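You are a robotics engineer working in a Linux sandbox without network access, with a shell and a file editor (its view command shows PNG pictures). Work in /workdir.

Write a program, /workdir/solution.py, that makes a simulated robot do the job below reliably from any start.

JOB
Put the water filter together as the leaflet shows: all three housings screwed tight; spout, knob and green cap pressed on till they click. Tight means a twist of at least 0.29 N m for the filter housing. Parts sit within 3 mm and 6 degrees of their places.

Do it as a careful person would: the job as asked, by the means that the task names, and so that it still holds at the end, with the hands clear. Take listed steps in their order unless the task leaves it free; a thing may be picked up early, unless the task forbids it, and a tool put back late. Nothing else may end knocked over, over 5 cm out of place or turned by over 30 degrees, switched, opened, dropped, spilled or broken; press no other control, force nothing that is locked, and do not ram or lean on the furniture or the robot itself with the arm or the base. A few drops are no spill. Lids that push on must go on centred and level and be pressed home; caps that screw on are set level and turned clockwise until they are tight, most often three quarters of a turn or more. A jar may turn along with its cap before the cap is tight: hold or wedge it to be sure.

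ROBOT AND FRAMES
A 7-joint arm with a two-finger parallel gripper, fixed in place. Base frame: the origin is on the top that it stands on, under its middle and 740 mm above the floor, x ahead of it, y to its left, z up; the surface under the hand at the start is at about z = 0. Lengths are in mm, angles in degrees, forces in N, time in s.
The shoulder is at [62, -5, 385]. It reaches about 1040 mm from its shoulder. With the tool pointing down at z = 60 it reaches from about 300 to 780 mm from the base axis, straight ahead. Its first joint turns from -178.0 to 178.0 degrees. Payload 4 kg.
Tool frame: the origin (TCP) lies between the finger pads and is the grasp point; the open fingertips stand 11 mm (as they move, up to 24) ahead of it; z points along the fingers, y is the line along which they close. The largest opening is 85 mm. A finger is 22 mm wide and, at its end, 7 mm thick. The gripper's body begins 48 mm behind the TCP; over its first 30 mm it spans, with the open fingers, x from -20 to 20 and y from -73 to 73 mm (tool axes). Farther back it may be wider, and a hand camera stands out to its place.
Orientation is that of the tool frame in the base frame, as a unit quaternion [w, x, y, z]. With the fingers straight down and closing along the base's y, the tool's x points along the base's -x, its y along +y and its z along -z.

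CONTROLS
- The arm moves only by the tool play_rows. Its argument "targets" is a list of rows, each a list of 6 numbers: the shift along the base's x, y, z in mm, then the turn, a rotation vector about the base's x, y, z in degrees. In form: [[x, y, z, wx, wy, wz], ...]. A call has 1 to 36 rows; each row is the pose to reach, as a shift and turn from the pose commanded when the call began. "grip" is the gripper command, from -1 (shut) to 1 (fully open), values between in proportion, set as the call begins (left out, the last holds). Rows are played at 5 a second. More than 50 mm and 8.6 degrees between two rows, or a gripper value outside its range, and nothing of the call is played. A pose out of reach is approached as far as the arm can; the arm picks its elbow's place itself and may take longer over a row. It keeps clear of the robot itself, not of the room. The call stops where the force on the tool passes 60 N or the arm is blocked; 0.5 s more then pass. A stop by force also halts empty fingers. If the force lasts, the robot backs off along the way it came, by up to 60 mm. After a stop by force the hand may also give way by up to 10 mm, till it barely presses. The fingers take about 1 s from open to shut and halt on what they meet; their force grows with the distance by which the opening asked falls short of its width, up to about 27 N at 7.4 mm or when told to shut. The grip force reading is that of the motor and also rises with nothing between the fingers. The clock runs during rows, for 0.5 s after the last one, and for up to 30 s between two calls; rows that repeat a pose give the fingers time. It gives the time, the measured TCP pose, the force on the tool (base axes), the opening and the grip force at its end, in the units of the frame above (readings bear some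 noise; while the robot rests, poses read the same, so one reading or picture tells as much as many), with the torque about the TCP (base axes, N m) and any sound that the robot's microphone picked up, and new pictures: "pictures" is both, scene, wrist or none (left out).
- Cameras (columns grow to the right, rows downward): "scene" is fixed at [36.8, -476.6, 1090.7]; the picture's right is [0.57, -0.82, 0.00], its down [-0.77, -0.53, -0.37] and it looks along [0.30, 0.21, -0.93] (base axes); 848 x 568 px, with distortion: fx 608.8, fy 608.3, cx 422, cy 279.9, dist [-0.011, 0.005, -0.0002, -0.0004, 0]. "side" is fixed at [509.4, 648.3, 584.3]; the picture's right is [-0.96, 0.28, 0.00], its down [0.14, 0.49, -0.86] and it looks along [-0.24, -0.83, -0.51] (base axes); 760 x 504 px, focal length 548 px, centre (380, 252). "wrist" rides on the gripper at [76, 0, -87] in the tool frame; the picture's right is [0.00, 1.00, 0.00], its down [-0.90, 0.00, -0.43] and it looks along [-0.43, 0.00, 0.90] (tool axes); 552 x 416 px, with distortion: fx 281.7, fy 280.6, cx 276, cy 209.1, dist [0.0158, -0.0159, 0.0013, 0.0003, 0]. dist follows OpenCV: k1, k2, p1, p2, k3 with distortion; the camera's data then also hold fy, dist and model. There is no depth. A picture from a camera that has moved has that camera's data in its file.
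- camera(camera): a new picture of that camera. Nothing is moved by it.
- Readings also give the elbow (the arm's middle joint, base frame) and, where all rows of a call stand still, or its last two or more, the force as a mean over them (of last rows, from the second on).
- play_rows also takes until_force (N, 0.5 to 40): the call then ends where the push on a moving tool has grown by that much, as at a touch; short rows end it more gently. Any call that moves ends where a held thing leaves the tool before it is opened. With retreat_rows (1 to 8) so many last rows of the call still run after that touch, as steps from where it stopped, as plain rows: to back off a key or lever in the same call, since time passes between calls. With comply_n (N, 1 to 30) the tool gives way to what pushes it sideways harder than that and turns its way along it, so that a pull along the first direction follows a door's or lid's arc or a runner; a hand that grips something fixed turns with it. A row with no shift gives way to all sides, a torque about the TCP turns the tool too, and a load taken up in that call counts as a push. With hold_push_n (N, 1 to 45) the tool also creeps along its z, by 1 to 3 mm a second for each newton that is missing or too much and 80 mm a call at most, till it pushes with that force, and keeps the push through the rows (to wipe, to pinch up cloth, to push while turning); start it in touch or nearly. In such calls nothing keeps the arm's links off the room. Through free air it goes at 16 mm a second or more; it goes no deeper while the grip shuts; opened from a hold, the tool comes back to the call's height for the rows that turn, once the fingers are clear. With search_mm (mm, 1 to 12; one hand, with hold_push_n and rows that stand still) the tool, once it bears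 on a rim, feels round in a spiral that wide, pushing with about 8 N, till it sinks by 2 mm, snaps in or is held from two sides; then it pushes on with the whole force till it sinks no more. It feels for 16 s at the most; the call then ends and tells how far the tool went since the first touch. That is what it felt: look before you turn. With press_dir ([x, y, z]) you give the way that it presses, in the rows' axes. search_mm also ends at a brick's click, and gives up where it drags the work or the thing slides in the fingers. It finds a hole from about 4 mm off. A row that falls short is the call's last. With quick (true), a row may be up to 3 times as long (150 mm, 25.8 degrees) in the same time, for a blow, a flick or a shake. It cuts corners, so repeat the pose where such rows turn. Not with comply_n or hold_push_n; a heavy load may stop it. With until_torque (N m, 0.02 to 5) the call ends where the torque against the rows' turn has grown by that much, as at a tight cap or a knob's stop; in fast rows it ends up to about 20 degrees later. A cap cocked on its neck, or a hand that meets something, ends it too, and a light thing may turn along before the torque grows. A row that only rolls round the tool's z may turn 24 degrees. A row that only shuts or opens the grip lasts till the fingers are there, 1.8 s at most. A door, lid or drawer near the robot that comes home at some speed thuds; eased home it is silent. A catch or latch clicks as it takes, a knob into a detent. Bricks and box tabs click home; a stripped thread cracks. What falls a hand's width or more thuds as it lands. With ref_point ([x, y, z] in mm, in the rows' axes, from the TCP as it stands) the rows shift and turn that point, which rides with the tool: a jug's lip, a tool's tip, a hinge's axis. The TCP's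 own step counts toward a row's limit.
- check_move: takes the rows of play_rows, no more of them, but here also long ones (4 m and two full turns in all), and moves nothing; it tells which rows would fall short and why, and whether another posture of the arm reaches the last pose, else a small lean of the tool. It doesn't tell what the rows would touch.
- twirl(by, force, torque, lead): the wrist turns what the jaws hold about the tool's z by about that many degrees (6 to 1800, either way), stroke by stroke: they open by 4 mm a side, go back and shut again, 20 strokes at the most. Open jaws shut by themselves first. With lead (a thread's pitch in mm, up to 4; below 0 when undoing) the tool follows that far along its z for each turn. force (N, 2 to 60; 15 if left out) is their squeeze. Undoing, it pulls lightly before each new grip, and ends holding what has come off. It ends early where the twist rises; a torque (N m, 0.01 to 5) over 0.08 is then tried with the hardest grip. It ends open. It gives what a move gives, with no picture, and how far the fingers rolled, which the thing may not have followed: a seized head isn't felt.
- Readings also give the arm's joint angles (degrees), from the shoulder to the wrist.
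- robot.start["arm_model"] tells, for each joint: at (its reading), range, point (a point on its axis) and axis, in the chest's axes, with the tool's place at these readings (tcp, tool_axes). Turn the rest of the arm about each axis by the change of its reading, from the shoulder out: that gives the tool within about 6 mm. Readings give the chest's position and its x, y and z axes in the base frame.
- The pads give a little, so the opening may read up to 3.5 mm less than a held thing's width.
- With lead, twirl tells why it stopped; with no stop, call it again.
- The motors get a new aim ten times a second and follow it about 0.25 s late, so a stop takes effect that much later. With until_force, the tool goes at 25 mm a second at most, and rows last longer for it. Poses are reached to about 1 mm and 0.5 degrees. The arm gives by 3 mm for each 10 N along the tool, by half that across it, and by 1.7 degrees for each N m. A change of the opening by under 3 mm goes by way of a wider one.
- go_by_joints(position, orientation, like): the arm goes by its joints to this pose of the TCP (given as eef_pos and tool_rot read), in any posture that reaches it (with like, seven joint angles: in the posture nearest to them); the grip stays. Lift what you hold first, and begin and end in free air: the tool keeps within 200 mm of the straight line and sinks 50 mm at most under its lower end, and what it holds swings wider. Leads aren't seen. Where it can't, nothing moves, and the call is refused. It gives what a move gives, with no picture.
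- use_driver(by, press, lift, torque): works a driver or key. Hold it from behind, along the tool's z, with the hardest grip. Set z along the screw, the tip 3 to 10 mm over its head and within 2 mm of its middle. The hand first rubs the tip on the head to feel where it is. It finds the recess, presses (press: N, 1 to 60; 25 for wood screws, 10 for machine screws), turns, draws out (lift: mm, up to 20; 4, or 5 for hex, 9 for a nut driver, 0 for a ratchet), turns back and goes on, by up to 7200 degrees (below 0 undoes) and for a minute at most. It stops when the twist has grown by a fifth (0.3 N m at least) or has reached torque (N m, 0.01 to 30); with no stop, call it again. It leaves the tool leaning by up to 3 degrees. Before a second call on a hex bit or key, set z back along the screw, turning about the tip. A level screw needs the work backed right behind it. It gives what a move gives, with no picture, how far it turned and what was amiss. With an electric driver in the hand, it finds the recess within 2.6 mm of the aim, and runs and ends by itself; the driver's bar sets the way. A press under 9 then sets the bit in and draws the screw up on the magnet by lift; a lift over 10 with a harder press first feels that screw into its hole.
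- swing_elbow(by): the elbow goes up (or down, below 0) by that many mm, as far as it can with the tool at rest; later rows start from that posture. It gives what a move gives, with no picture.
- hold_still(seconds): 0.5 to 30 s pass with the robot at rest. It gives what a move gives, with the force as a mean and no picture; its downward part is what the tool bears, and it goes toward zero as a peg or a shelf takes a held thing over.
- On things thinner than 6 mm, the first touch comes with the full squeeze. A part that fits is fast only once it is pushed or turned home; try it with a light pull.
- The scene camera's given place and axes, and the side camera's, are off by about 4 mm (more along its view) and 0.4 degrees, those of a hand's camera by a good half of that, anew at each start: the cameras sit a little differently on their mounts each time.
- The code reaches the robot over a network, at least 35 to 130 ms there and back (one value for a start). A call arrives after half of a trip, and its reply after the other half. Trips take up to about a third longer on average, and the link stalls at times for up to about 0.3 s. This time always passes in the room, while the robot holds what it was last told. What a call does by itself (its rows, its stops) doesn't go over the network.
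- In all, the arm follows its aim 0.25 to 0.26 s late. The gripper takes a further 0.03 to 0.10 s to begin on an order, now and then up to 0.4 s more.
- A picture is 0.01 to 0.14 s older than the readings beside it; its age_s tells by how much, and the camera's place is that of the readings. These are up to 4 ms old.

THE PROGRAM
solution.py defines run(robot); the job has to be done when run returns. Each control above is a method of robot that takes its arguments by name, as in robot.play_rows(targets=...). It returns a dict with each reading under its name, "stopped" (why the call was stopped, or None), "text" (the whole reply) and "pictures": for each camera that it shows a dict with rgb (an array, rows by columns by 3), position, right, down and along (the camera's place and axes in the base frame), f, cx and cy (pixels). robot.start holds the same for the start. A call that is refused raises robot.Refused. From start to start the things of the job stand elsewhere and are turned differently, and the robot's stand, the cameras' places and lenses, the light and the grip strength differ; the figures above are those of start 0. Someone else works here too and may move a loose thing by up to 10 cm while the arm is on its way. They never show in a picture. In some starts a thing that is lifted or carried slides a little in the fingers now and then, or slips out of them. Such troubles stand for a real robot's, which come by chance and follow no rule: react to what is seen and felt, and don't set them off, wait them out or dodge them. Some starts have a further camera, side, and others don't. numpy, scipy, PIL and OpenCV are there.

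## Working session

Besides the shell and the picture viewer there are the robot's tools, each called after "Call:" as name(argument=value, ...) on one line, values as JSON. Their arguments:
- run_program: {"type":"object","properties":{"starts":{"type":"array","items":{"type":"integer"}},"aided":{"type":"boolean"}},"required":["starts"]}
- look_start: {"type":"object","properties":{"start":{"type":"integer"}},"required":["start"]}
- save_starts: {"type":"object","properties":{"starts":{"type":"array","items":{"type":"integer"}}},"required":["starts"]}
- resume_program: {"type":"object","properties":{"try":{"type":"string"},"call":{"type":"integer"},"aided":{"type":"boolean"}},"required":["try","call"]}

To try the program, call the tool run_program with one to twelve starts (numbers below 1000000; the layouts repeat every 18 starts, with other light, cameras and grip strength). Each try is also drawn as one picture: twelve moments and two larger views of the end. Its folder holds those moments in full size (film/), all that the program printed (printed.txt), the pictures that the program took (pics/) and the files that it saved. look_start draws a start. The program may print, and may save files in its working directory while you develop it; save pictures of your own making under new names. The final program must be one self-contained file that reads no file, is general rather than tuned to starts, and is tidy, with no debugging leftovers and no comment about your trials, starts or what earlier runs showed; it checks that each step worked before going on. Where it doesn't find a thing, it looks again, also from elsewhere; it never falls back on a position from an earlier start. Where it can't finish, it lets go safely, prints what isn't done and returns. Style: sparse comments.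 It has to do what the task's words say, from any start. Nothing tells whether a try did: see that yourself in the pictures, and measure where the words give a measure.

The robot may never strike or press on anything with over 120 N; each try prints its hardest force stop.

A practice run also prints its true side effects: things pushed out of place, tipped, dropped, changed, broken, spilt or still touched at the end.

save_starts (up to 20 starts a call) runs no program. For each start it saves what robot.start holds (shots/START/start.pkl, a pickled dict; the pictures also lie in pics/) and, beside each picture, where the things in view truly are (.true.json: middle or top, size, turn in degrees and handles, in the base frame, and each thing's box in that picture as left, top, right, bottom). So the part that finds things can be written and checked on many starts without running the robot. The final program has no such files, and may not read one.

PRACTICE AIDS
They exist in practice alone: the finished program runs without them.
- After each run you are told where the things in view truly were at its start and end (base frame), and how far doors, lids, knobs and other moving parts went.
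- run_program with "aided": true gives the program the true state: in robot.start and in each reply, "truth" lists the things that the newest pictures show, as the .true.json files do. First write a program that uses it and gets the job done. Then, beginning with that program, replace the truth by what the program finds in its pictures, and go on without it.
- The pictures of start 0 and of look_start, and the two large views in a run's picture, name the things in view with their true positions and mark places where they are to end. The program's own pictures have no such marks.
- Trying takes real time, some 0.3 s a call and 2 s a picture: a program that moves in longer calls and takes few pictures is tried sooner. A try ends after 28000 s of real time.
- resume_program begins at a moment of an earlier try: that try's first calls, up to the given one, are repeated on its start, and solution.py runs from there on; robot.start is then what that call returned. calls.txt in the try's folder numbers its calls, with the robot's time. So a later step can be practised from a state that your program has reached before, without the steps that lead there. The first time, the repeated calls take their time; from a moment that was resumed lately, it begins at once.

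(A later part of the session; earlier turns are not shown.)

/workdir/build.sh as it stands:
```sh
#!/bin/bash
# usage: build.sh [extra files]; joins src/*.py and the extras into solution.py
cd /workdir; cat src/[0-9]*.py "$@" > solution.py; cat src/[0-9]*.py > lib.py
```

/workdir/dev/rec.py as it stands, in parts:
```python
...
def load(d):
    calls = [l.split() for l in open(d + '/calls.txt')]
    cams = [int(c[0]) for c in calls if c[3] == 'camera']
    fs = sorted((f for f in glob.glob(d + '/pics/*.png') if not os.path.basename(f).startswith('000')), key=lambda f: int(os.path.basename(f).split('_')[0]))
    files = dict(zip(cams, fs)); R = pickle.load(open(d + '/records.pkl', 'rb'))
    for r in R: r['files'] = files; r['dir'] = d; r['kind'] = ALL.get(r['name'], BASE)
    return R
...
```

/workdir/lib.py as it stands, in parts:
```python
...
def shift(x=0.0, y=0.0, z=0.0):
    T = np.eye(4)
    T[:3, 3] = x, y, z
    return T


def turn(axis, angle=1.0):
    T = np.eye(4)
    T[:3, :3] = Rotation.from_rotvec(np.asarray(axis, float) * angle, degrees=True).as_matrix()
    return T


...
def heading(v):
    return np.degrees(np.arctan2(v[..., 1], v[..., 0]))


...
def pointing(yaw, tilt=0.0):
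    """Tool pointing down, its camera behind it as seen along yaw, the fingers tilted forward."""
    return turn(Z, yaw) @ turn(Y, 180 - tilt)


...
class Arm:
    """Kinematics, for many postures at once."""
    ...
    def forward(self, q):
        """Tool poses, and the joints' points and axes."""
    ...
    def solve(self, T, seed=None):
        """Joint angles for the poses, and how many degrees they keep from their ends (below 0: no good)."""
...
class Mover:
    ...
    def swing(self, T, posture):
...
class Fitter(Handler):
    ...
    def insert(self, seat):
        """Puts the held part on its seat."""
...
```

Call:
run_program(starts=[10806,10801,10803,10807,10815,10816], aided=true)

```text
start 10806: the program ran to its end; ended at 289 s after 124 calls; force stops 0; side effects: none; picture: runs/051_start10806/film.png
truly, at the start (base frame, mm): water filter base middle [277.0, 265.0, 29.0], turned 90.0 degrees; sealing ring middle [219.0, 676.0, 14.0], turned -90.0 degrees; sediment cartridge middle [390.0, 519.0, 50.0], turned -171.0 degrees; cartridge stopper middle [534.0, 634.0, 8.0], turned 105.0 degrees; sealing ring middle [219.0, 595.0, 14.0], turned -90.0 degrees; carbon cartridge middle [426.0, 281.0, 46.0], turned 163.0 degrees; cartridge stopper middle [375.0, 628.0, 12.0], turned 34.0 degrees; sealing ring middle [219.0, 514.0, 14.0], turned -90.0 degrees; mineral cartridge middle [13.0, 666.0, 46.0], turned 7.0 degrees; cartridge stopper middle [434.0, 578.0, 12.0], turned -71.0 degrees; filter housing middle [411.0, -25.0, 64.0], turned -171.0 degrees; filter housing middle [223.0, -172.0, 64.0], turned -102.0 degrees; filter housing middle [263.0, -255.0, 60.0], turned -11.0 degrees; filter spout middle [321.0, -79.0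, 74.0], turned -88.0 degrees; flow knob middle [399.0, 81.0, 10.0], turned 175.0 degrees; vent cap middle [431.0, -132.0, 11.0], turned 44.0 degrees
truly, at the end (base frame, mm): water filter base middle [277.0, 265.0, 29.0], turned 90.0 degrees; sealing ring middle [272.0, 243.0, 42.0], turned 128.0 degrees; sediment cartridge middle [390.0, 519.0, 50.0], turned -171.0 degrees; cartridge stopper middle [534.0, 634.0, 8.0], turned 105.0 degrees; sealing ring middle [271.0, 158.0, 42.0], turned -111.0 degrees; carbon cartridge middle [426.0, 281.0, 46.0], turned 163.0 degrees; cartridge stopper middle [375.0, 628.0, 12.0], turned 34.0 degrees; sealing ring middle [274.0, 329.0, 42.0], turned -94.0 degrees; mineral cartridge middle [13.0, 666.0, 46.0], turned 7.0 degrees; cartridge stopper middle [434.0, 578.0, 12.0], turned -71.0 degrees; filter housing middle [411.0, -25.0, 64.0], turned -171.0 degrees; filter housing middle [223.0, -172.0, 64.0], turned -102.0 degrees; filter housing middle [263.0, -255.0, 60.0], turned -11.0 degrees; filter spout middle [321.0, -79.0, 74.0], turned -88.0 degrees; flow knob middle [399.0, 81.0, 10.0], turned 175.0 degrees; vent cap middle [431.0, -132.0, 11.0], turned 44.0 degrees
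The water filter is put together. 123 calls; 0 troubles

start 10801: the program ran to its end; ended at 301 s after 133 calls; force stops 0; side effects: none; picture: runs/051_start10801/film.png
truly, at the start (base frame, mm): water filter base middle [363.0, -123.0, 29.0], turned -95.0 degrees; sealing ring middle [219.0, 276.0, 14.0], turned -90.0 degrees; sediment cartridge middle [457.0, 229.0, 50.0], turned 75.0 degrees; cartridge stopper middle [75.0, 314.0, 8.0], turned -57.0 degrees; sealing ring middle [219.0, 195.0, 14.0], turned -90.0 degrees; carbon cartridge middle [441.0, 139.0, 50.0], turned -100.0 degrees; cartridge stopper middle [373.0, 83.0, 13.0], turned -158.0 degrees; sealing ring middle [219.0, 114.0, 14.0], turned -90.0 degrees; mineral cartridge middle [385.0, 280.0, 50.0], turned 21.0 degrees; cartridge stopper middle [312.0, 227.0, 12.0], turned -100.0 degrees; filter housing middle [408.0, -363.0, 64.0], turned -11.0 degrees; filter housing middle [186.0, -500.0, 64.0], turned 95.0 degrees; filter housing middle [394.0, -463.0, 64.0], turned -60.0 degrees; filter spout middle [269.0, -424.0, 74.0], turned -90.0 degrees; flow knob middle [191.0, -284.0, 10.0], turned -71.0 degrees; vent cap middle [525.0, -472.0, 7.0], turned -119.0 degrees
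truly, at the end (base frame, mm): water filter base middle [363.0, -123.0, 29.0], turned -95.0 degrees; sealing ring middle [376.0, -16.0, 42.0], turned 85.0 degrees; sediment cartridge middle [457.0, 229.0, 50.0], turned 75.0 degrees; cartridge stopper middle [75.0, 314.0, 8.0], turned -57.0 degrees; sealing ring middle [369.0, -102.0, 42.0], turned -124.0 degrees; carbon cartridge middle [441.0, 139.0, 50.0], turned -100.0 degrees; cartridge stopper middle [373.0, 83.0, 13.0], turned -158.0 degrees; sealing ring middle [363.0, -186.0, 42.0], turned -111.0 degrees; mineral cartridge middle [385.0, 280.0, 50.0], turned 21.0 degrees; cartridge stopper middle [312.0, 227.0, 12.0], turned -100.0 degrees; filter housing middle [408.0, -363.0, 64.0], turned -11.0 degrees; filter housing middle [186.0, -500.0, 64.0], turned 95.0 degrees; filter housing middle [394.0, -463.0, 64.0], turned -60.0 degrees; filter spout middle [269.0, -424.0, 74.0], turned -90.0 degrees; flow knob middle [191.0, -284.0, 10.0], turned -71.0 degrees; vent cap middle [525.0, -472.0, 7.0], turned -119.0 degrees
The water filter is put together. 132 calls; 0 troubles

start 10803: the program ran to its end; ended at 294 s after 127 calls; force stops 0; side effects: none; picture: runs/051_start10803/film.png
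truly, at the start (base frame, mm): water filter base middle [309.0, -108.0, 29.0], turned -137.0 degrees; sealing ring middle [562.0, 252.0, 14.0], turned -135.0 degrees; sediment cartridge middle [517.0, -120.0, 46.0], turned 165.0 degrees; cartridge stopper middle [442.0, 367.0, 8.0], turned 74.0 degrees; sealing ring middle [505.0, 195.0, 14.0], turned -135.0 degrees; carbon cartridge middle [560.0, 18.0, 50.0], turned -121.0 degrees; cartridge stopper middle [796.0, -25.0, 8.0], turned 113.0 degrees; sealing ring middle [448.0, 137.0, 14.0], turned -135.0 degrees; mineral cartridge middle [684.0, -72.0, 46.0], turned 125.0 degrees; cartridge stopper middle [665.0, 148.0, 12.0], turned -100.0 degrees; filter housing middle [12.0, -240.0, 64.0], turned 105.0 degrees; filter housing middle [-35.0, -471.0, 60.0], turned 98.0 degrees; filter housing middle [225.0, -550.0, 60.0], turned -83.0 degrees; filter spout middle [94.0, -303.0, 74.0], turned -133.0 degrees; flow knob middle [150.0, -237.0, 14.0], turned 53.0 degrees; vent cap middle [102.0, -354.0, 11.0], turned -90.0 degrees
truly, at the end (base frame, mm): water filter base middle [309.0, -108.0, 29.0], turned -137.0 degrees; sealing ring middle [327.0, -97.0, 42.0], turned -128.0 degrees; sediment cartridge middle [517.0, -120.0, 46.0], turned 165.0 degrees; cartridge stopper middle [442.0, 367.0, 8.0], turned 74.0 degrees; sealing ring middle [391.0, -38.0, 42.0], turned -149.0 degrees; carbon cartridge middle [560.0, 18.0, 50.0], turned -121.0 degrees; cartridge stopper middle [796.0, -25.0, 8.0], turned 113.0 degrees; sealing ring middle [264.0, -155.0, 42.0], turned -45.0 degrees; mineral cartridge middle [684.0, -72.0, 46.0], turned 125.0 degrees; cartridge stopper middle [665.0, 148.0, 12.0], turned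 -100.0 degrees; filter housing middle [12.0, -240.0, 64.0], turned 105.0 degrees; filter housing middle [-35.0, -471.0, 60.0], turned 98.0 degrees; filter housing middle [225.0, -550.0, 60.0], turned -83.0 degrees; filter spout middle [94.0, -303.0, 74.0], turned -133.0 degrees; flow knob middle [150.0, -237.0, 14.0], turned 53.0 degrees; vent cap middle [102.0, -354.0, 11.0], turned -90.0 degrees
The water filter is put together. 127 calls; 0 troubles

start 10807: the program ran to its end; ended at 388 s after 163 calls; force stops 0; side effects: none; picture: runs/051_start10807/film.png
truly, at the start (base frame, mm): water filter base middle [327.0, -196.0, 29.0], turned 97.0 degrees; sealing ring middle [219.0, 226.0, 14.0], turned -90.0 degrees; sediment cartridge middle [339.0, 223.0, 50.0], turned 23.0 degrees; cartridge stopper middle [275.0, 215.0, 12.0], turned 93.0 degrees; sealing ring middle [219.0, 145.0, 14.0], turned -90.0 degrees; carbon cartridge middle [417.0, 92.0, 50.0], turned -54.0 degrees; cartridge stopper middle [381.0, 7.0, 9.0], turned -105.0 degrees; sealing ring middle [219.0, 64.0, 14.0], turned -90.0 degrees; mineral cartridge middle [498.0, 60.0, 46.0], turned 170.0 degrees; cartridge stopper middle [363.0, 163.0, 12.0], turned 92.0 degrees; filter housing middle [116.0, -341.0, 60.0], turned 164.0 degrees; filter housing middle [249.0, -598.0, 64.0], turned 9.0 degrees; filter housing middle [238.0, -470.0, 64.0], turned -48.0 degrees; filter spout middle [305.0, -505.0, 74.0], turned -90.0 degrees; flow knob middle [100.0, -513.0, 10.0], turned 112.0 degrees; vent cap middle [262.0, -679.0, 7.0], turned 173.0 degrees
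truly, at the end (base frame, mm): water filter base middle [327.0, -196.0, 29.0], turned 97.0 degrees; sealing ring middle [335.0, -303.0, 42.0], turned -157.0 degrees; sediment cartridge middle [340.0, 223.0, 50.0], turned 23.0 degrees; cartridge stopper middle [276.0, 214.0, 12.0], turned 93.0 degrees; sealing ring middle [325.0, -218.0, 42.0], turned -102.0 degrees; carbon cartridge middle [418.0, 92.0, 50.0], turned -54.0 degrees; cartridge stopper middle [381.0, 7.0, 9.0], turned -105.0 degrees; sealing ring middle [315.0, -132.0, 42.0], turned -156.0 degrees; mineral cartridge middle [498.0, 60.0, 46.0], turned 170.0 degrees; cartridge stopper middle [364.0, 163.0, 12.0], turned 92.0 degrees; filter housing middle [116.0, -341.0, 60.0], turned 164.0 degrees; filter housing middle [249.0, -598.0, 64.0], turned 9.0 degrees; filter housing middle [238.0, -470.0, 64.0], turned -48.0 degrees; filter spout middle [305.0, -505.0, 74.0], turned -90.0 degrees; flow knob middle [100.0, -513.0, 10.0], turned 112.0 degrees; vent cap middle [262.0, -679.0, 7.0], turned 173.0 degrees
The water filter is put together. 163 calls; 1 troubles

start 10815: the program ran to its end; ended at 58 s after 60 calls; force stops 0; side effects: none; picture: runs/051_start10815/film.png
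truly, at the start (base frame, mm): water filter base middle [325.0, 384.0, 29.0], turned -91.0 degrees; sealing ring middle [219.0, 776.0, 14.0], turned -90.0 degrees; sediment cartridge middle [442.0, 490.0, 46.0], turned -121.0 degrees; cartridge stopper middle [299.0, 746.0, 12.0], turned 1.0 degrees; sealing ring middle [219.0, 695.0, 14.0], turned -90.0 degrees; carbon cartridge middle [375.0, 621.0, 50.0], turned -17.0 degrees; cartridge stopper middle [176.0, 384.0, 8.0], turned -166.0 degrees; sealing ring middle [219.0, 614.0, 14.0], turned -90.0 degrees; mineral cartridge middle [456.0, 742.0, 50.0], turned 5.0 degrees; cartridge stopper middle [292.0, 579.0, 13.0], turned -35.0 degrees; filter housing middle [425.0, 109.0, 64.0], turned -90.0 degrees; filter housing middle [462.0, -139.0, 60.0], turned 103.0 degrees; filter housing middle [294.0, -68.0, 64.0], turned 13.0 degrees; filter spout middle [305.0, 45.0, 74.0], turned -90.0 degrees; flow knob middle [143.0, 217.0, 10.0], turned -76.0 degrees; vent cap middle [358.0, 31.0, 11.0], turned -28.0 degrees
truly, at the end (base frame, mm): water filter base middle [325.0, 384.0, 29.0], turned -91.0 degrees; sealing ring middle [219.0, 776.0, 14.0], turned -90.0 degrees; sediment cartridge middle [442.0, 490.0, 46.0], turned -121.0 degrees; cartridge stopper middle [299.0, 746.0, 12.0], turned 1.0 degrees; sealing ring middle [219.0, 695.0, 14.0], turned -90.0 degrees; carbon cartridge middle [375.0, 621.0, 50.0], turned -17.0 degrees; cartridge stopper middle [176.0, 384.0, 8.0], turned -166.0 degrees; sealing ring middle [219.0, 614.0, 14.0], turned -90.0 degrees; mineral cartridge middle [456.0, 742.0, 50.0], turned 5.0 degrees; cartridge stopper middle [292.0, 579.0, 13.0], turned -35.0 degrees; filter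 housing middle [425.0, 109.0, 64.0], turned -90.0 degrees; filter housing middle [462.0, -139.0, 60.0], turned 103.0 degrees; filter housing middle [294.0, -68.0, 64.0], turned 13.0 degrees; filter spout middle [305.0, 45.0, 74.0], turned -90.0 degrees; flow knob middle [143.0, 217.0, 10.0], turned -76.0 degrees; vent cap middle [358.0, 31.0, 11.0], turned -28.0 degrees
Giving up, as the ring could not be fitted. Not fitted: ring, ring, ring 60 calls; 30 troubles

start 10816: the program ran to its end; ended at 405 s after 160 calls; force stops 0; side effects: none; picture: runs/051_start10816/film.png
truly, at the start (base frame, mm): water filter base middle [508.0, 12.0, 29.0], turned -142.0 degrees; sealing ring middle [704.0, 393.0, 14.0], turned -135.0 degrees; sediment cartridge middle [875.0, 162.0, 46.0], turned -176.0 degrees; cartridge stopper middle [653.0, 229.0, 12.0], turned 0.0 degrees; sealing ring middle [646.0, 336.0, 14.0], turned -135.0 degrees; carbon cartridge middle [726.0, 289.0, 50.0], turned 21.0 degrees; cartridge stopper middle [606.0, 485.0, 8.0], turned 95.0 degrees; sealing ring middle [589.0, 279.0, 14.0], turned -135.0 degrees; mineral cartridge middle [804.0, 217.0, 50.0], turned -60.0 degrees; cartridge stopper middle [371.0, 210.0, 8.0], turned 118.0 degrees; filter housing middle [378.0, -224.0, 64.0], turned -135.0 degrees; filter housing middle [410.0, -471.0, 60.0], turned -140.0 degrees; filter housing middle [77.0, -307.0, 60.0], turned 111.0 degrees; filter spout middle [247.0, -184.0, 74.0], turned -135.0 degrees; flow knob middle [337.0, -153.0, 14.0], turned 165.0 degrees; vent cap middle [380.0, 84.0, 7.0], turned 43.0 degrees
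truly, at the end (base frame, mm): water filter base middle [508.0, 12.0, 29.0], turned -142.0 degrees; sealing ring middle [528.0, 22.0, 42.0], turned -103.0 degrees; sediment cartridge middle [875.0, 162.0, 46.0], turned -176.0 degrees; cartridge stopper middle [653.0, 229.0, 12.0], turned 0.0 degrees; sealing ring middle [596.0, 74.0, 42.0], turned -122.0 degrees; carbon cartridge middle [726.0, 289.0, 50.0], turned 21.0 degrees; cartridge stopper middle [606.0, 485.0, 8.0], turned 95.0 degrees; sealing ring middle [459.0, -31.0, 42.0], turned -94.0 degrees; mineral cartridge middle [804.0, 217.0, 50.0], turned -60.0 degrees; cartridge stopper middle [371.0, 210.0, 8.0], turned 118.0 degrees; filter housing middle [378.0, -224.0, 64.0], turned -135.0 degrees; filter housing middle [410.0, -471.0, 60.0], turned -140.0 degrees; filter housing middle [77.0, -307.0, 60.0], turned 111.0 degrees; filter spout middle [247.0, -184.0, 74.0], turned -135.0 degrees; flow knob middle [337.0, -153.0, 14.0], turned 165.0 degrees; vent cap middle [380.0, 84.0, 7.0], turned 43.0 degrees
The water filter is put together. 159 calls; 0 troubles
```

```bash
cd /workdir; head -8 runs/051_start10815/log.txt | cut -c1-250; for s in 10806 10801 10803 10807 10816; do echo "== $s"; grep -E "STAGE|Trying|shut|DRAG|MOVE|SLID|inspect|DONE|~" runs/051_start$s/log.txt | cut -c1-170; done
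```

```text
   ~ 1 go_by_joints the arm was blocked (arm near the robot's body); the commanded pose is now the measured one 
Trying again, as a move ended early: the arm was blocked (arm near the robot's body); the commanded pose is now the measured one.
   ~ 3 go_by_joints the arm was blocked (arm near the robot's body); the commanded pose is now the measured one 
Trying again, as a move ended early: the arm was blocked (arm near the robot's body); the commanded pose is now the measured one.
   ~ 5 go_by_joints the arm was blocked (arm near the robot's body); the commanded pose is now the measured one 
Trying again, as a move ended early: the arm was blocked (arm near the robot's body); the commanded pose is now the measured one.
   ~ 7 go_by_joints the arm was blocked (arm near the robot's body); the commanded pose is now the measured one 
Trying again, as a move ended early: the arm was blocked (arm near the robot's body); the commanded pose is now the measured one.
== 10806
STAGE rim True
   30 102.7 shut firm True flat False hold [ 0.   0.  17.3] tilt 0 cost 10 gap 57.0 F [-0.1 -0.1  0.1] 
STAGED rim 38 [378.0, 457.0, 10.0] tilt 17
   inspect ring [49, 52, 55, 58] score 0.84 seen 3.9 p [ 0.9 -3.3  4.4 16.2 -1.   9. ] lean 16 worth 0.80  err [-0.6 -0.4  0.4] true tilt 17
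   66 192.7 shut firm True flat False hold [ 0.3  0.  17.3] tilt 7 cost 34 gap 58.1 F [-0.2  0.1  0.2] 
   71 200.6 SLID [ 0.4 -0.1  0.5] gap 58.1 F [ 1.   0.4 -0.1] 
DONE ring 78
   87 228.9 shut firm True flat False hold [ 0.   0.  17.3] tilt 0 cost 13 gap 57.2 F [-0.1 -0.   0.2] 
   92 238.0 SLID [ 0.1 -0.   0.9] gap 57.2 F [ 0.9  0.1 -0.6] 
DONE ring 101
   109 268.7 shut firm True flat False hold [ 0.   0.  17.3] tilt 16 cost 38 gap 56.7 F [-0.2 -0.2  0.1] 
   113 274.2 SLID [-0.9  0.5  1.3] gap 56.7 F [-0.3  0.3  0.7] 
DONE ring 120
== 10801
STAGE rim True
   30 85.8 shut firm True flat False hold [ 0.5  0.  17.2] tilt 15 cost 72 gap 57.1 F [-0.1  0.2  0.2] 
   33 88.8 SLID [0.5 0.6 1.4] gap 57.1 F [ 0.1 -0.5  0.4] 
STAGED rim 39 [329.0, 76.0, 13.0] tilt 15
   inspect ring [50, 53, 56, 59] score 0.95 seen 4.0 p [ 0.8 -0.1  0.4  6.8 10.9 -4.9] lean 15 worth 0.91  err [ 0.9 -0.   1.4] true tilt 15
   70 177.1 shut firm True flat False hold [ 0.   0.  17.3] tilt 0 cost 20 gap 57.1 F [ 0.  -0.   0.1] 
   74 183.4 SLID [-0.2  0.1  0.6] gap 57.1 F [-0.6  0.2 -0.1] 
DONE ring 82
   91 227.8 shut firm True flat False hold [ 0.3  0.  17.3] tilt 7 cost 38 gap 57.2 F [0.1 0.3 0.2] 
   95 234.1 SLID [0.3 0.1 0.5] gap 57.2 F [0.2 0.1 0.5] 
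DONE ring 105
   116 273.3 shut firm True flat True hold [-0.3  0.  17.3] tilt 10 cost 57 gap 56.6 F [-1.   0.8  2.8] 
   120 280.4 SLID [0.9 0.7 0.2] gap 56.6 F [0.6 0.1 0.4] 
DONE ring 129
== 10803
STAGE rim True
   31 99.9 shut firm True flat False hold [ 0.   0.  17.3] tilt 0 cost 11 gap 57.2 F [-0.2  0.1  0.2] 
   36 114.3 SLID [-0.  -0.5  0.5] gap 57.2 F [-0.4 -0.9 -0.4] 
STAGED rim 42 [519.0, -9.0, 11.0] tilt 19
   inspect ring [55, 58, 62, 66] score 0.82 seen 3.9 p [ -0.9  -0.3  -2.3  12.6 -13.6   6.3] lean 19 worth 0.78  err [0.7 0.1 0.7] true tilt 19
   74 201.8 shut firm True flat False hold [ 0.   0.  17.3] tilt 0 cost 8 gap 57.3 F [-0.1 -0.   0. ] 
   78 206.3 SLID [0.6 0.3 0.4] gap 57.3 F [-0.5 -0.7 -0.2] 
DONE ring 85
   95 238.3 shut firm True flat False hold [ 0.   0.  17.3] tilt 0 cost 26 gap 57.4 F [-0.   0.   0.2] 
DONE ring 105
   113 270.1 shut firm False flat False hold [ 0.5  0.  19.7] tilt 9 cost 67 gap 57.5 F [ 0.2 -0.2  0.3] 
DONE ring 124
== 10807
STAGE rim True
   35 104.5 shut firm True flat True hold [ 1.  0. 17.] tilt 30 cost 83 gap 57.4 F [-2.4  1.8  1.5] 
   41 113.7 SLID [-0.4  0.8  1.1] gap 57.4 F [ 0.1  0.1 -0.4] 
STAGED rim 48 [286.0, 7.0, 10.0] tilt 17
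   inspect ring [59, 61, 63, 68] score 0.92 seen 4.0 p [ 2.4  0.6 -2.9 -3.1 13.1 16.1] lean 17 worth 0.88  err [-0.6 -0.8  1.2] true tilt 17
   77 206.3 shut firm True flat False hold [ 0.   0.  17.3] tilt 0 cost 31 gap 57.4 F [ 0.   0.2 -0.1] 
   83 216.5 SLID [-1.   0.6  1.7] gap 56.0 F [ 0.6 -0.1  0.5] 
   86 219.7 SLID [-0.  -0.7  1. ] gap 56.0 F [-0.3  0.1  0. ] 
Trying again, as the ring is held awkwardly.
   inspect ring [95, 97, 99, 101] score 0.92 seen 4.0 p [-1.1  0.   0.9 -0.  -0.1 16.5] lean 0 worth 0.88  err [-0.2 -0.6  0.9] true tilt 0
   110 288.0 shut firm False flat True hold [ 0.   0.  19.8] tilt 0 cost 42 gap 57.8 F [ 0.2 -0.2  2.7] 
DONE ring 119
   129 326.8 shut firm True flat False hold [ 0.3  0.  17.3] tilt 7 cost 53 gap 57.3 F [-0.1  0.1  0.2] 
   134 334.6 SLID [0.1 0.2 0.6] gap 57.3 F [ 0.2  0.5 -0.1] 
DONE ring 141
   149 364.9 shut firm True flat False hold [ 0.3  0.  17.3] tilt 24 cost 80 gap 58.1 F [0.  0.2 0.1] 
   153 372.7 SLID [-0.7  0.2  0.1] gap 57.5 F [-0.5 -0.7 -1. ] 
DONE ring 160
== 10816
STAGE rim True
   31 105.4 shut firm True flat False hold [ 0.   0.  17.3] tilt 0 cost 8 gap 57.4 F [-0.1 -0.1  0.1] 
   34 110.4 SLID [-0.2  0.3  2.1] gap 57.4 F [ 0.1 -0.8 -0.5] 
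STAGED rim 40 [667.0, 168.0, 11.0] tilt 10
   inspect ring [51, 53, 55, 57] score 0.25 seen 4.0 p [ 0.2 -0.2  1.5 -6.5  4.7  4.4] lean 8 worth 0.07  err [-56.6 -13.7   9.5] true tilt 0
   inspect ring [79, 82, 84, 86] score 0.94 seen 4.0 p [-0.9 -0.1  1.2  0.2 -0.2 -1. ] lean 0 worth 0.90  err [-0.7  0.3  1.2] true tilt 0
   97 303.1 shut firm True flat False hold [ 0.   0.  17.3] tilt 0 cost 9 gap 57.1 F [ 0.2 -0.1  0.3] 
   101 308.1 SLID [0.  0.1 1.3] gap 57.1 F [-0.5 -0.5 -0.5] 
DONE ring 111
   122 345.6 shut firm True flat False hold [-0.3  0.  17.3] tilt 7 cost 24 gap 57.7 F [ 0.1  0.1 -0.1] 
   127 354.1 SLID [-0.2  0.6  1.5] gap 57.7 F [-0.1  0.2 -0.6] 
DONE ring 136
   147 385.8 shut firm False flat True hold [ 0.   0.  19.8] tilt 0 cost 26 gap 57.6 F [-0.1 -1.   2.1] 
DONE ring 157
```

View /workdir/runs/051_start10815/film.png

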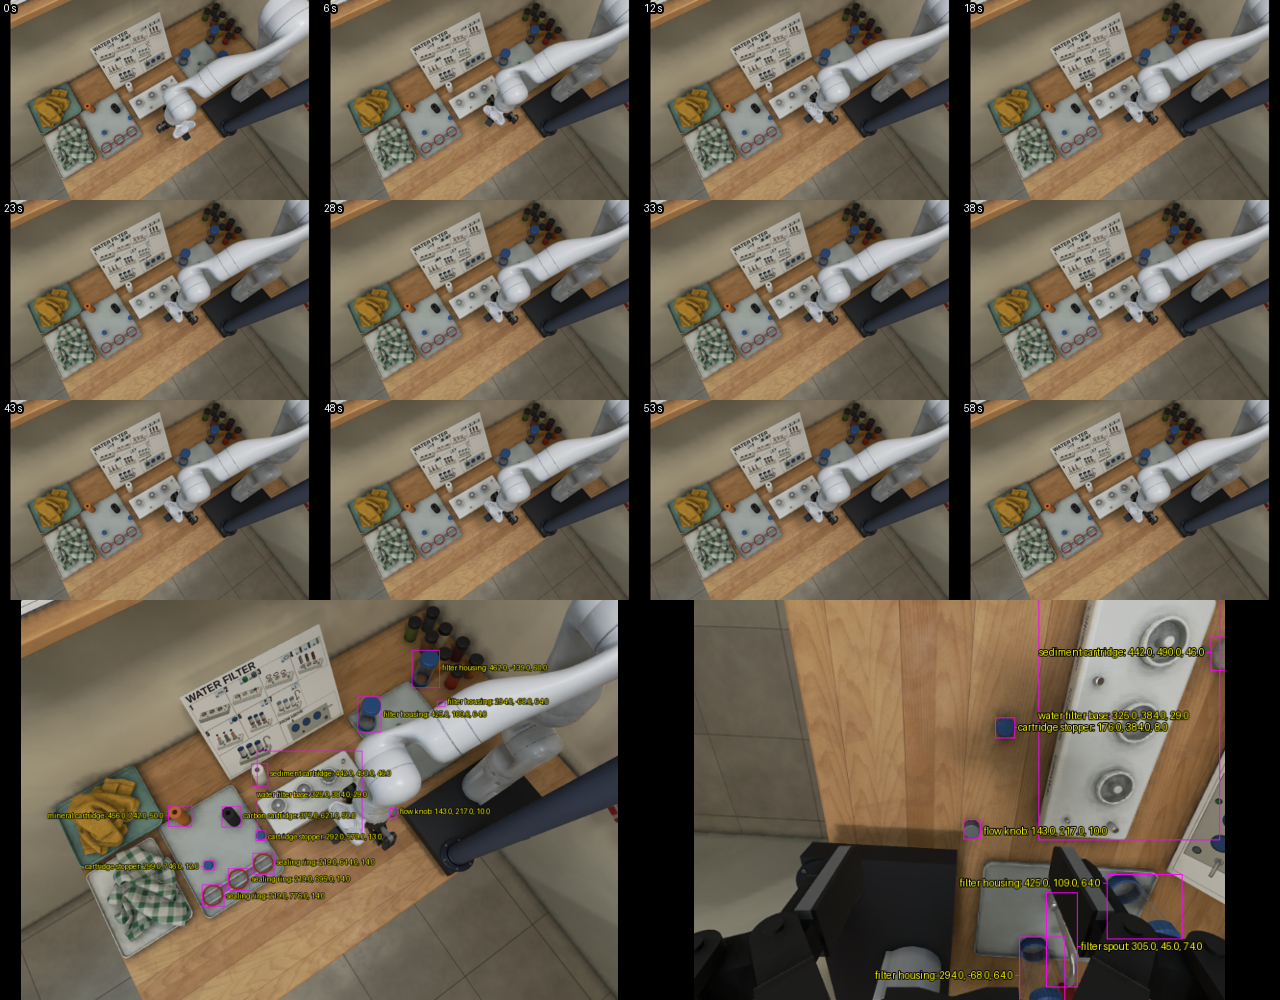

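```bash
cd /workdir && head -6 runs/051_start10815/calls.txt; head -6 runs/046_start10815/calls.txt; grep -l "blocked" runs/*/log.txt runs/*/printed.txt 2>/dev/null; sed -n 1,94p src/20_arm.py; python3 - <<'EOF'
import sys; sys.path.insert(0,'/workdir')
from lib import *
import pickle
np.set_printoptions(suppress=True, linewidth=200)
for i in range(18):
    st = pickle.load(open(f'shots/{i}/start.pkl','rb')); a = Arm(st); foot = a.foot*[1,1,0]
    az = heading(np.array(st['eef_pos']) - foot)
    T = shift(*foot) @ turn(Z, az) @ shift(300, 0, 330) @ pointing(90)
    print(i, np.round(st['eef_pos']), np.round(st['joint angles']), '->', np.round(a.solve(T)[0][0]), round(az))
EOF
```

```text
1 4.9 s go_by_joints
2 5.7 s play_rows
3 7.3 s go_by_joints
4 8.1 s play_rows
5 9.5 s go_by_joints
6 10.3 s play_rows
1 10.0 s go_by_joints
2 10.0 s camera
3 10.1 s camera
4 14.2 s go_by_joints
5 16.6 s go_by_joints
6 16.6 s camera
runs/051_start10815/log.txt
runs/004_start1/printed.txt


# ---------------------------------------------------------------- the arm and what is in its way

class Solid:
    """A box, or an upright cylinder if only a radius and a height are given."""

    def __init__(self, T, low, high):
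        low, high = np.array(low, float), np.array(high, float)
        self.round = len(low) == 2
        middle = (0, 0, (low[1] + high[1]) / 2) if self.round else (low + high) / 2
        self.half = np.array([high[0], (high[1] - low[1]) / 2]) if self.round else (high - low) / 2
        self.T, self.reach = T @ shift(*middle), np.linalg.norm(self.half)

    def at(self, T):
        solid = copy.copy(self)
        solid.T = T @ self.T
        return solid

    def distance(self, points):
        p = (points - self.T[:3, 3]) @ self.T[:3, :3]
        if self.round:
            p = np.stack([np.hypot(p[..., 0], p[..., 1]), p[..., 2]], -1)
        d = np.abs(p) - self.half
        return np.linalg.norm(np.maximum(d, 0), axis=-1) + np.minimum(d.max(-1), 0)

    def hides(self, points, eye):
        p = (points - self.T[:3, 3]) @ self.T[:3, :3]
        d = (eye - self.T[:3, 3]) @ self.T[:3, :3] - p + 1e-7
        half = self.half[[0, 0, 1]] if self.round else self.half
        a, b = (-half - p) / d, (half - p) / d
        enter, leave = np.maximum(np.minimum(a, b).max(-1), 0), np.minimum(np.maximum(a, b).min(-1), 1)
        if not self.round:
            return enter < leave
        p, d = p[..., :2], d[..., :2]
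        nearest = np.clip(-(p * d).sum(-1) / (d * d).sum(-1), enter, leave)
        return (enter < leave) & (np.linalg.norm(p + nearest[..., None] * d, axis=-1) < half[0])


def circle(radius, z=0.0, n=48):
    a = np.arange(n) * 2 * np.pi / n
    return np.stack([radius * np.cos(a), radius * np.sin(a), np.full(n, float(z))], 1)


def post(T, radius, low, high):
    return Solid(T, (0, low), (radius, high))


ROBOT_BODY = [Solid(np.eye(4), (-97, -134, 0), (123, 222, 100)), post(shift(60), 52, 100, 440),
              post(shift(-62, 174), 45, 100, 1100)]


def fingertip(gap):
    """How far the fingertips stand ahead of the TCP at this opening."""
    return np.sqrt(57.2 ** 2 - (gap / 2 - 4.9) ** 2) - 32.6


def hand_spheres(gap, care=1.0):
    """The hand as rows of x, y, z, radius and the room to spare that is wanted there."""
    tip, inner = fingertip(gap), gap / 2
    rows = [(0, y, -70, 22, 4) for y in (-22, 0, 22)]
    rows += [(0, 0, z, 42, 8) for z in (-115, -150, -190, -230, -270)]
    rows += [(55, y, -149, 22, 8) for y in (-30, 0, 30)]
    rows += [(82, 0, -98, 22, 6), (55, 0, -110, 10, 6), (-42, 0, -92, 20, 6), (-42, 0, -108, 20, 6)]
    for side in (-1, 1):
        rows += [(x, side * (inner + r), tip - back, r, 0) for x in (-7.5, 0, 7.5)
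                 for back, r in ((3.5, 3.5), (12, 4), (21, 4.5), (31, 5))]
        for x in (-8, 8):
            rows += [(x, side * (inner + 17), tip - 48, 13, 3), (x, side * (inner / 2 + 39), -58, 13, 4),
                     (x, side * 60, -78, 13, 4)]
    return np.array(rows, float) * [1, 1, 1, 1, care]


def hand_solids(T, gap):
    """What of the hand may hide things from its camera."""
    tip, inner = fingertip(gap), gap / 2
    solids = [Solid(T, (-22, -45, -100), (24, 45, -53))]
    for side in (T, T @ turn(Z, 180)):
        solids += [Solid(side, (-12, inner - 0.3, tip - 40), (12, inner + 8.5, tip - 0.5)),
                   Solid(side, (-16, inner + 7, tip - 50), (16, inner + 14, tip - 23)),
                   Solid(side, (-21, inner - 1, tip - 62), (21, inner + 25, tip - 40)),
                   Solid(side, (-21, inner / 2 + 5, -70), (21, inner / 2 + 52, tip - 52))]
    return solids


def room_to_spare(spheres, poses, solids):
    """The least distance, for each pose, of spheres that ride with it from the solids."""
    poses = np.reshape(poses, (-1, 4, 4))
    points = np.einsum('nij,kj->nki', poses[:, :3, :3], spheres[:, :3]) + poses[:, None, :3, 3]
    return least_distance(points, spheres[:, 3] + spheres[:, 4], solids)


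def least_distance(points, radii, solids):
    least = np.full(len(points), 60.0)
0 [543. -19. 256.] [  27.   38.   48.   93.  -31.   63. -150.] -> [ -2.   4.   0. 117.  -0.  58. -90.] -2
1 [ 273. -378.  287.] [ -56.   24.    6.  100.   -3.   57. -116.] -> [-61.   4.   0. 117.  -0.  58. -90.] -61
2 [387. 382. 336.] [ 45.  30.  -7.  80.   3.  70. 128.] -> [ 49.   4.   0. 117.  -0.  58. -90.] 49
3 [540.  64. 268.] [-24.  43. -54.  90.  37.  67. 142.] -> [  7.   4.   0. 117.  -0.  58. -90.] 8
4 [439. 181. 270.] [  2.  28. -33. 102.  18.  55. 137.] -> [ 25.   4.   0. 117.  -0.  58. -90.] 26
5 [ 531. -167.  259.] [   4.   38.   40.   90.  -26.   62. -138.] -> [-20.   4.   0. 117.  -0.  58. -90.] -20
6 [ 69. 446. 328.] [85. 23. -6. 93.  2. 64. 89.] -> [ 89.   4.   0. 117.  -0.  58. -90.] 89
7 [543. -26. 292.] [  25.   34.   46.   90.  -26.   66. -154.] -> [ -3.   4.   0. 117.  -0.  58. -90.] -3
8 [ 333. -399.  319.] [ -54.   28.    3.   86.   -2.   66. -123.] -> [-56.   4.   0. 117.  -0.  58. -90.] -56
9 [ 489. -310.  323.] [ -23.   34.   23.   76.  -13.   72. -134.] -> [-36.   4.   0. 117.  -0.  58. -90.] -36
10 [ 531. -131.  289.] [  12.   35.   46.   89.  -27.   67. -141.] -> [-16.   4.   0. 117.  -0.  58. -90.] -16
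11 [ 355. -412.  264.] [ -52.   34.    3.   87.   -2.   59. -124.] -> [-55.   4.   0. 117.  -0.  58. -90.] -54
12 [ 568. -121.  290.] [  12.   39.   45.   82.  -28.   71. -144.] -> [-14.   4.   0. 117.  -0.  58. -90.] -13
13 [492.  96. 363.] [-26.  34. -65.  88.  32.  78. 138.] -> [ 12.   4.   0. 117.  -0.  58. -90.] 13
14 [360. 358. 262.] [ 44.  30.  -8.  95.   5.  56. 126.] -> [ 50.   4.   0. 117.  -0.  58. -90.] 50
15 [243. 344. 322.] [ 58.  16.  -4. 104.   1.  60. 117.] -> [ 62.   4.   0. 117.  -0.  58. -90.] 62
16 [319. 363. 363.] [ 50.  21.  -6.  89.   2.  70. 124.] -> [ 54.   4.   0. 117.  -0.  58. -90.] 55
17 [ 412. -294.  334.] [ -32.   24.   12.   90.   -5.   67. -135.] -> [-40.   4.   0. 117.  -0.  58. -90.] -40
```

```bash
cd /workdir && cat > dev/peek.py <<'EOF'

class Test(Dev):
    def work(s):
        print(s.reply['text'])
        foot = s.arm.foot * [1, 1, 0]
        az = heading(s.aim[:3, 3] - foot)
        T = shift(*foot) @ turn(Z, az) @ shift(300, 0, 330) @ pointing(90)
        q = s.arm.solve(T)[0][0]
        print('want', np.round(T[:3, 3]), np.round(q), az, 'foot', s.arm.foot)
        for R, z in ((300, 330), (300, 330), (380, 330), (300, 330)):
            T = shift(*foot) @ turn(Z, az) @ shift(R, 0, z) @ pointing(90)
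            try: s.swing(T, s.arm.solve(T)[0][0])
            except Trouble as e: print(e)
            print(R, s.reply['clock'], s.reply['eef_pos'], s.joints, s.reply['elbow'], s.reply['ft_force'])
        raise KeyError('seen')
EOF
./build.sh dev/hook.py dev/peek.py
```

```text
(no output)
```

Call:
resume_program(try="051_start10815", call=1, aided=false)

```text
start 10815: the program ran to its end; ended at 10 s after 5 calls; force stops 0; side effects: none; picture: runs/052_start10815/film.png
truly, at the start (base frame, mm): water filter base middle [325.0, 384.0, 29.0], turned -91.0 degrees; sealing ring middle [219.0, 776.0, 14.0], turned -90.0 degrees; sediment cartridge middle [442.0, 490.0, 46.0], turned -121.0 degrees; cartridge stopper middle [299.0, 746.0, 12.0], turned 1.0 degrees; sealing ring middle [219.0, 695.0, 14.0], turned -90.0 degrees; carbon cartridge middle [375.0, 621.0, 50.0], turned -17.0 degrees; cartridge stopper middle [176.0, 384.0, 8.0], turned -166.0 degrees; sealing ring middle [219.0, 614.0, 14.0], turned -90.0 degrees; mineral cartridge middle [456.0, 742.0, 50.0], turned 5.0 degrees; cartridge stopper middle [292.0, 579.0, 13.0], turned -35.0 degrees; filter housing middle [425.0, 109.0, 64.0], turned -90.0 degrees; filter housing middle [462.0, -139.0, 60.0], turned 103.0 degrees; filter housing middle [294.0, -68.0, 64.0], turned 13.0 degrees; filter spout middle [305.0, 45.0, 74.0], turned -90.0 degrees; flow knob middle [143.0, 217.0, 10.0], turned -76.0 degrees; vent cap middle [358.0, 31.0, 11.0], turned -28.0 degrees
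truly, at the end (base frame, mm): water filter base middle [325.0, 384.0, 29.0], turned -91.0 degrees; sealing ring middle [219.0, 776.0, 14.0], turned -90.0 degrees; sediment cartridge middle [442.0, 490.0, 46.0], turned -121.0 degrees; cartridge stopper middle [299.0, 746.0, 12.0], turned 1.0 degrees; sealing ring middle [219.0, 695.0, 14.0], turned -90.0 degrees; carbon cartridge middle [375.0, 621.0, 50.0], turned -17.0 degrees; cartridge stopper middle [176.0, 384.0, 8.0], turned -166.0 degrees; sealing ring middle [219.0, 614.0, 14.0], turned -90.0 degrees; mineral cartridge middle [456.0, 742.0, 50.0], turned 5.0 degrees; cartridge stopper middle [292.0, 579.0, 13.0], turned -35.0 degrees; filter housing middle [425.0, 109.0, 64.0], turned -90.0 degrees; filter housing middle [462.0, -139.0, 60.0], turned 103.0 degrees; filter housing middle [294.0, -68.0, 64.0], turned 13.0 degrees; filter spout middle [305.0, 45.0, 74.0], turned -90.0 degrees; flow knob middle [143.0, 217.0, 10.0], turned -76.0 degrees; vent cap middle [358.0, 31.0, 11.0], turned -28.0 degrees
FAIL KeyError('seen') 4 calls; 0 troubles
```

```bash
cd /workdir && cut -c1-300 runs/052_start10815/log.txt | head -30; grep -n -B1 -A3 "blocked" runs/004_start1/printed.txt | cut -c1-250 | head -20; for d in runs/04[568]_start*; do echo -n "$(basename $d | cut -c10-): $(head -1 $d/calls.txt | cut -d' ' -f2)  "; done
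```

```text
clock: 4.9
eef_pos: [119.3, 381.9, 301.2]
tool_rot: [-0.001, 0.608, 0.794, -0.01]
ft_force: [-0.1, 0.4, 0.4]
torque: [0.03, 0.0, -0.01]
finger_gap: 85.1
grasp_force: 0.0
joint angles: [77.8, 18.2, -3.6, 105.5, 0.6, 57.4, 23.6]
elbow: [93.8, 128.9, 786.3]
chest position: [0.1, 0.1, 384.9]
chest axes: [[1.0, 0.0, 0.0], [0.0, 1.0, 0.0], [0.0, 0.0, 1.0]]
stops so far: 1
stopped: the arm was blocked (arm near the robot's body); the commanded pose is now the measured one
want [106. 297. 330.] [ 81.   4.   0. 117.  -0.  58. -90.] 81.18618955819014 foot [ 60.1   0.1 384.9]
   ~ 1 go_by_joints the arm was blocked (arm near the robot's body); the commanded pose is now the measured one 
a move ended early: the arm was blocked (arm near the robot's body); the commanded pose is now the measured one
300 6.5 [118.4, 379.1, 303.1] [ 78.1  17.6  -3.  105.9   0.2  57.4  19.7] [91.1, 124.2, 785.3] [-0.1, -0.1, -0.4]
   ~ 2 go_by_joints the arm was blocked (arm near the robot's body); the commanded pose is now the measured one 
a move ended early: the arm was blocked (arm near the robot's body); the commanded pose is now the measured one
300 7.9 [119.2, 377.4, 304.0] [ 78.3  17.3  -2.5 106.1   0.   57.5  17.4] [89.6, 120.1, 788.6] [-0.2, 0.5, -0.6]
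   ~ 3 play_rows stopped in row 1: the arm was blocked (arm near the robot's body); the commanded pose is now the measured one 
a move ended early: stopped in row 1: the arm was blocked (arm near the robot's body); the commanded pose is now the measured one
380 8.7 [119.2, 377.4, 303.9] [ 78.3  17.4  -2.6 106.1   0.   57.5  17.4] [92.0, 120.9, 788.8] [0.0, 0.4, 0.1]
   ~ 4 go_by_joints the arm was blocked (arm near the robot's body); the commanded pose is now the measured one 
a move ended early: the arm was blocked (arm near the robot's body); the commanded pose is now the measured one
300 10.0 [119.0, 376.4, 304.1] [ 78.4  17.1  -2.4 106.3  -0.1  57.5  15.9] [88.3, 119.4, 785.8] [-0.4, 0.0, 0.0]
Traceback (most recent call last):
  File "solution.py", line 1886, in run
    real_run(spy)
    ~~~~~~~~^^^^^
22-50.9 [394.4 283.4 131. ] [466.5, 84.1, 241.2] [0.216, 0.694, -0.68, -0.101] F [0.5, -0.3, 0.1] T [-0.02, 0.0, 0.01] gap 85.1 0.1 [10.7, 44.5, -5.6, 78.6, 6.2, 84.7, -106.6] None {}
23:53.0 [466.4 232.4 131. ] [511.0, 44.0, 244.0] [0.218, 0.695, -0.678, -0.102] F [-0.2, -0.4, 0.1] T [0.0, -0.02, 0.03] gap 85.1 0.1 [7.2, 48.7, -3.7, 68.9, 7.5, 90.0, -100.8] stopped in row 3: the arm was blocked (forearm on something outside); the
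24-54.4 [450.4 142.4 131. ] [495.1, -46.4, 242.7] [0.217, 0.694, -0.678, -0.103] F [0.5, -0.4, -0.3] T [-0.01, 0.0, -0.01] gap 85.1 0.0 [-0.5, 45.8, -1.5, 75.3, 10.1, 85.5, -92.6] None {'hardest press of base, trunk or arm so far': '50 N', 'stops so 
25-56.3 [300. 150. 250.] [342.6, -37.4, 364.1] [0.217, 0.695, -0.678, -0.102] F [-0.3, -0.6, -0.1] T [-0.01, 0.03, 0.0] gap 85.1 0.1 [-0.9, 19.3, -3.4, 98.0, 9.4, 89.4, -93.4] None {'hardest press of base, trunk or arm so far': '50 N', 'stops so far'
10800: 3.9  10802: 10.2  10804: 3.2  10805: 12.3  10809: 11.7  10810: 3.4  10811: 3.4  10812: 12.3  10814: 12.2  10815: 10.0  10816: 12.5  10817: 12.0  10801: 3.4  10803: 12.3  10806: 11.4  10807: 3.1  10808: 2.7  10813: 12.2  
```

```bash
cd /workdir && cat > dev/peek.py <<'EOF'

class Test(Dev):
    def work(s):
        def show(tag): print(tag, s.reply['clock'], s.reply['eef_pos'], s.joints, s.reply['elbow'], s.stopped)
        def to(q, tag):
            try: s.swing(s.arm.forward(q)[0][0], np.array(q, float))
            except Trouble as e: print(e)
            show(tag)
        show('begin')
        q = s.joints.copy(); q[0] -= 15; to(q, 'turn away')
        for az in (65, 70, 75, 80, 85, 90, 95):
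            for q2, q4 in ((25, 95), (4, 117), (40, 75)):
                to([az, q2, 0, q4, 0, 180 - q2 - q4, 0], f'az {az} q2 {q2}')
                if s.stopped:
                    q = s.joints.copy(); q[0] -= 15; to(q, '   turn away')
        raise KeyError('seen')
EOF
./build.sh dev/hook.py dev/peek.py
```

```text
(no output)
```

Call:
resume_program(try="051_start10815", call=1, aided=false)

```text
start 10815: the program ran to its end; ended at 56 s after 24 calls; force stops 0; side effects: none; picture: runs/053_start10815/film.png
truly, at the start (base frame, mm): water filter base middle [325.0, 384.0, 29.0], turned -91.0 degrees; sealing ring middle [219.0, 776.0, 14.0], turned -90.0 degrees; sediment cartridge middle [442.0, 490.0, 46.0], turned -121.0 degrees; cartridge stopper middle [299.0, 746.0, 12.0], turned 1.0 degrees; sealing ring middle [219.0, 695.0, 14.0], turned -90.0 degrees; carbon cartridge middle [375.0, 621.0, 50.0], turned -17.0 degrees; cartridge stopper middle [176.0, 384.0, 8.0], turned -166.0 degrees; sealing ring middle [219.0, 614.0, 14.0], turned -90.0 degrees; mineral cartridge middle [456.0, 742.0, 50.0], turned 5.0 degrees; cartridge stopper middle [292.0, 579.0, 13.0], turned -35.0 degrees; filter housing middle [425.0, 109.0, 64.0], turned -90.0 degrees; filter housing middle [462.0, -139.0, 60.0], turned 103.0 degrees; filter housing middle [294.0, -68.0, 64.0], turned 13.0 degrees; filter spout middle [305.0, 45.0, 74.0], turned -90.0 degrees; flow knob middle [143.0, 217.0, 10.0], turned -76.0 degrees; vent cap middle [358.0, 31.0, 11.0], turned -28.0 degrees
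truly, at the end (base frame, mm): water filter base middle [325.0, 384.0, 29.0], turned -91.0 degrees; sealing ring middle [219.0, 776.0, 14.0], turned -90.0 degrees; sediment cartridge middle [442.0, 490.0, 46.0], turned -121.0 degrees; cartridge stopper middle [299.0, 746.0, 12.0], turned 1.0 degrees; sealing ring middle [219.0, 695.0, 14.0], turned -90.0 degrees; carbon cartridge middle [375.0, 621.0, 50.0], turned -17.0 degrees; cartridge stopper middle [176.0, 384.0, 8.0], turned -166.0 degrees; sealing ring middle [219.0, 614.0, 14.0], turned -90.0 degrees; mineral cartridge middle [456.0, 742.0, 50.0], turned 5.0 degrees; cartridge stopper middle [292.0, 579.0, 13.0], turned -35.0 degrees; filter housing middle [425.0, 109.0, 64.0], turned -90.0 degrees; filter housing middle [462.0, -139.0, 60.0], turned 103.0 degrees; filter housing middle [294.0, -68.0, 64.0], turned 13.0 degrees; filter spout middle [305.0, 45.0, 74.0], turned -90.0 degrees; flow knob middle [143.0, 217.0, 10.0], turned -76.0 degrees; vent cap middle [358.0, 31.0, 11.0], turned -28.0 degrees
FAIL KeyError('seen') 22 calls; 0 troubles
```

```bash
cd /workdir && grep -v "^   ~\|^a move" runs/053_start10815/log.txt | cut -c1-170 | head -32
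```

```text
begin 4.9 [119.3, 381.9, 301.2] [ 77.8  18.2  -3.6 105.5   0.6  57.4  23.6] [93.8, 128.9, 786.3] the arm was blocked (arm near the robot's body); the commanded pose is no
turn away 6.3 [215.6, 353.8, 301.2] [ 63.3  18.2  -2.8 105.5   0.1  57.4  24.2] [124.1, 116.2, 784.3] 
az 65 q2 25 8.3 [248.9, 408.3, 299.3] [65.2 24.9  0.3 95.1 -0.2 59.9  0.4] [137.6, 158.1, 767.6] 
az 65 q2 4 10.1 [185.0, 271.1, 333.0] [ 63.5   3.8  -1.5 117.2   0.1  58.7   0.1] [77.9, 23.1, 803.5] 
az 65 q2 40 12.7 [292.9, 503.7, 264.6] [64.1 40.  -1.8 75.2  1.2 64.8 -0.7] [182.2, 243.5, 707.5] 
az 70 q2 25 14.4 [212.2, 423.5, 299.9] [68.6 25.  -2.1 95.1  0.9 59.9 -1.2] [129.7, 162.9, 766.6] 
az 70 q2 4 16.1 [161.0, 281.1, 334.0] [ 66.    4.   -4.2 116.9   0.2  59.   -0.1] [75.3, 23.3, 803.0] 
az 70 q2 40 18.8 [249.3, 522.8, 264.5] [69.1 40.2 -1.6 74.7  1.  65.2 -0.5] [160.2, 252.3, 704.7] 
az 75 q2 25 20.4 [174.6, 435.1, 299.9] [73.2 25.  -2.4 94.9  1.  60.1 -0.8] [116.1, 169.7, 763.7] 
az 75 q2 4 22.2 [135.9, 288.6, 333.7] [ 75.6   3.8   0.4 117.1   0.2  59.   -0.1] [70.6, 26.1, 805.4] 
az 75 q2 40 25.0 [202.2, 536.6, 264.5] [74.8 40.1 -0.5 74.9  0.6 65.1 -0.4] [137.5, 261.5, 708.1] 
az 80 q2 25 26.6 [136.7, 443.0, 299.6] [77.7 25.  -3.4 95.2  1.7 59.7 -1.5] [104.1, 171.7, 764.4] 
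az 80 q2 4 28.4 [109.9, 294.7, 333.5] [ 77.7   4.1  -2.6 116.8   0.2  59.1  -0.4] [71.0, 28.9, 804.9] 
az 80 q2 40 31.3 [154.9, 547.4, 264.5] [80.  40.  -0.1 75.   0.1 64.9 -0.2] [107.4, 265.8, 706.4] 
az 85 q2 25 32.9 [97.9, 447.9, 300.0] [82.7 24.9 -3.1 95.1  1.3 59.8 -1. ] [88.9, 174.9, 766.1] 
az 85 q2 4 35.1 [84.5, 297.5, 333.8] [ 83.7   3.8  -1.5 117.1   0.1  58.9  -0.2] [72.3, 28.7, 804.1] 
az 85 q2 40 37.7 [106.8, 553.5, 264.6] [84.6 40.1 -0.6 74.9  0.3 65.1 -0.5] [90.5, 271.8, 704.9] 
az 90 q2 25 39.1 [60.0, 449.0, 298.2] [87.5 25.  -3.5 95.3  1.9 59.6 -1.5] [72.7, 177.5, 765.7] 
az 90 q2 4 41.9 [58.1, 299.0, 333.6] [ 88.8   4.1  -1.3 116.8   0.   59.2  -0.2] [62.9, 28.4, 806.5] 
az 90 q2 40 45.8 [58.9, 555.6, 264.3] [90.1 40.   0.4 75.1 -0.5 64.8  0.3] [65.2, 268.4, 708.9] 
az 95 q2 25 48.3 [18.8, 449.3, 300.2] [ 87.1  25.7 -11.4  94.5   5.5  60.3  -5.5] [73.7, 181.0, 765.1] 
az 95 q2 4 52.0 [33.2, 298.2, 333.6] [ 89.6   4.2  -5.4 116.7   0.2  59.1   0.1] [64.5, 29.3, 804.5] 
az 95 q2 40 55.9 [9.8, 553.2, 266.4] [94.3 40.  -1.4 74.7  1.  65.4 -0.7] [44.6, 269.0, 708.2] 
Traceback (most recent call last):
  File "solution.py", line 1886, in run
    real_run(spy)
    ~~~~~~~~^^^^^
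  File "solution.py", line 1831, in run
    fitter.work()
    ~~~~~~~~~~~^^
  File "solution.py", line 1906, in work
    raise KeyError('seen')
```

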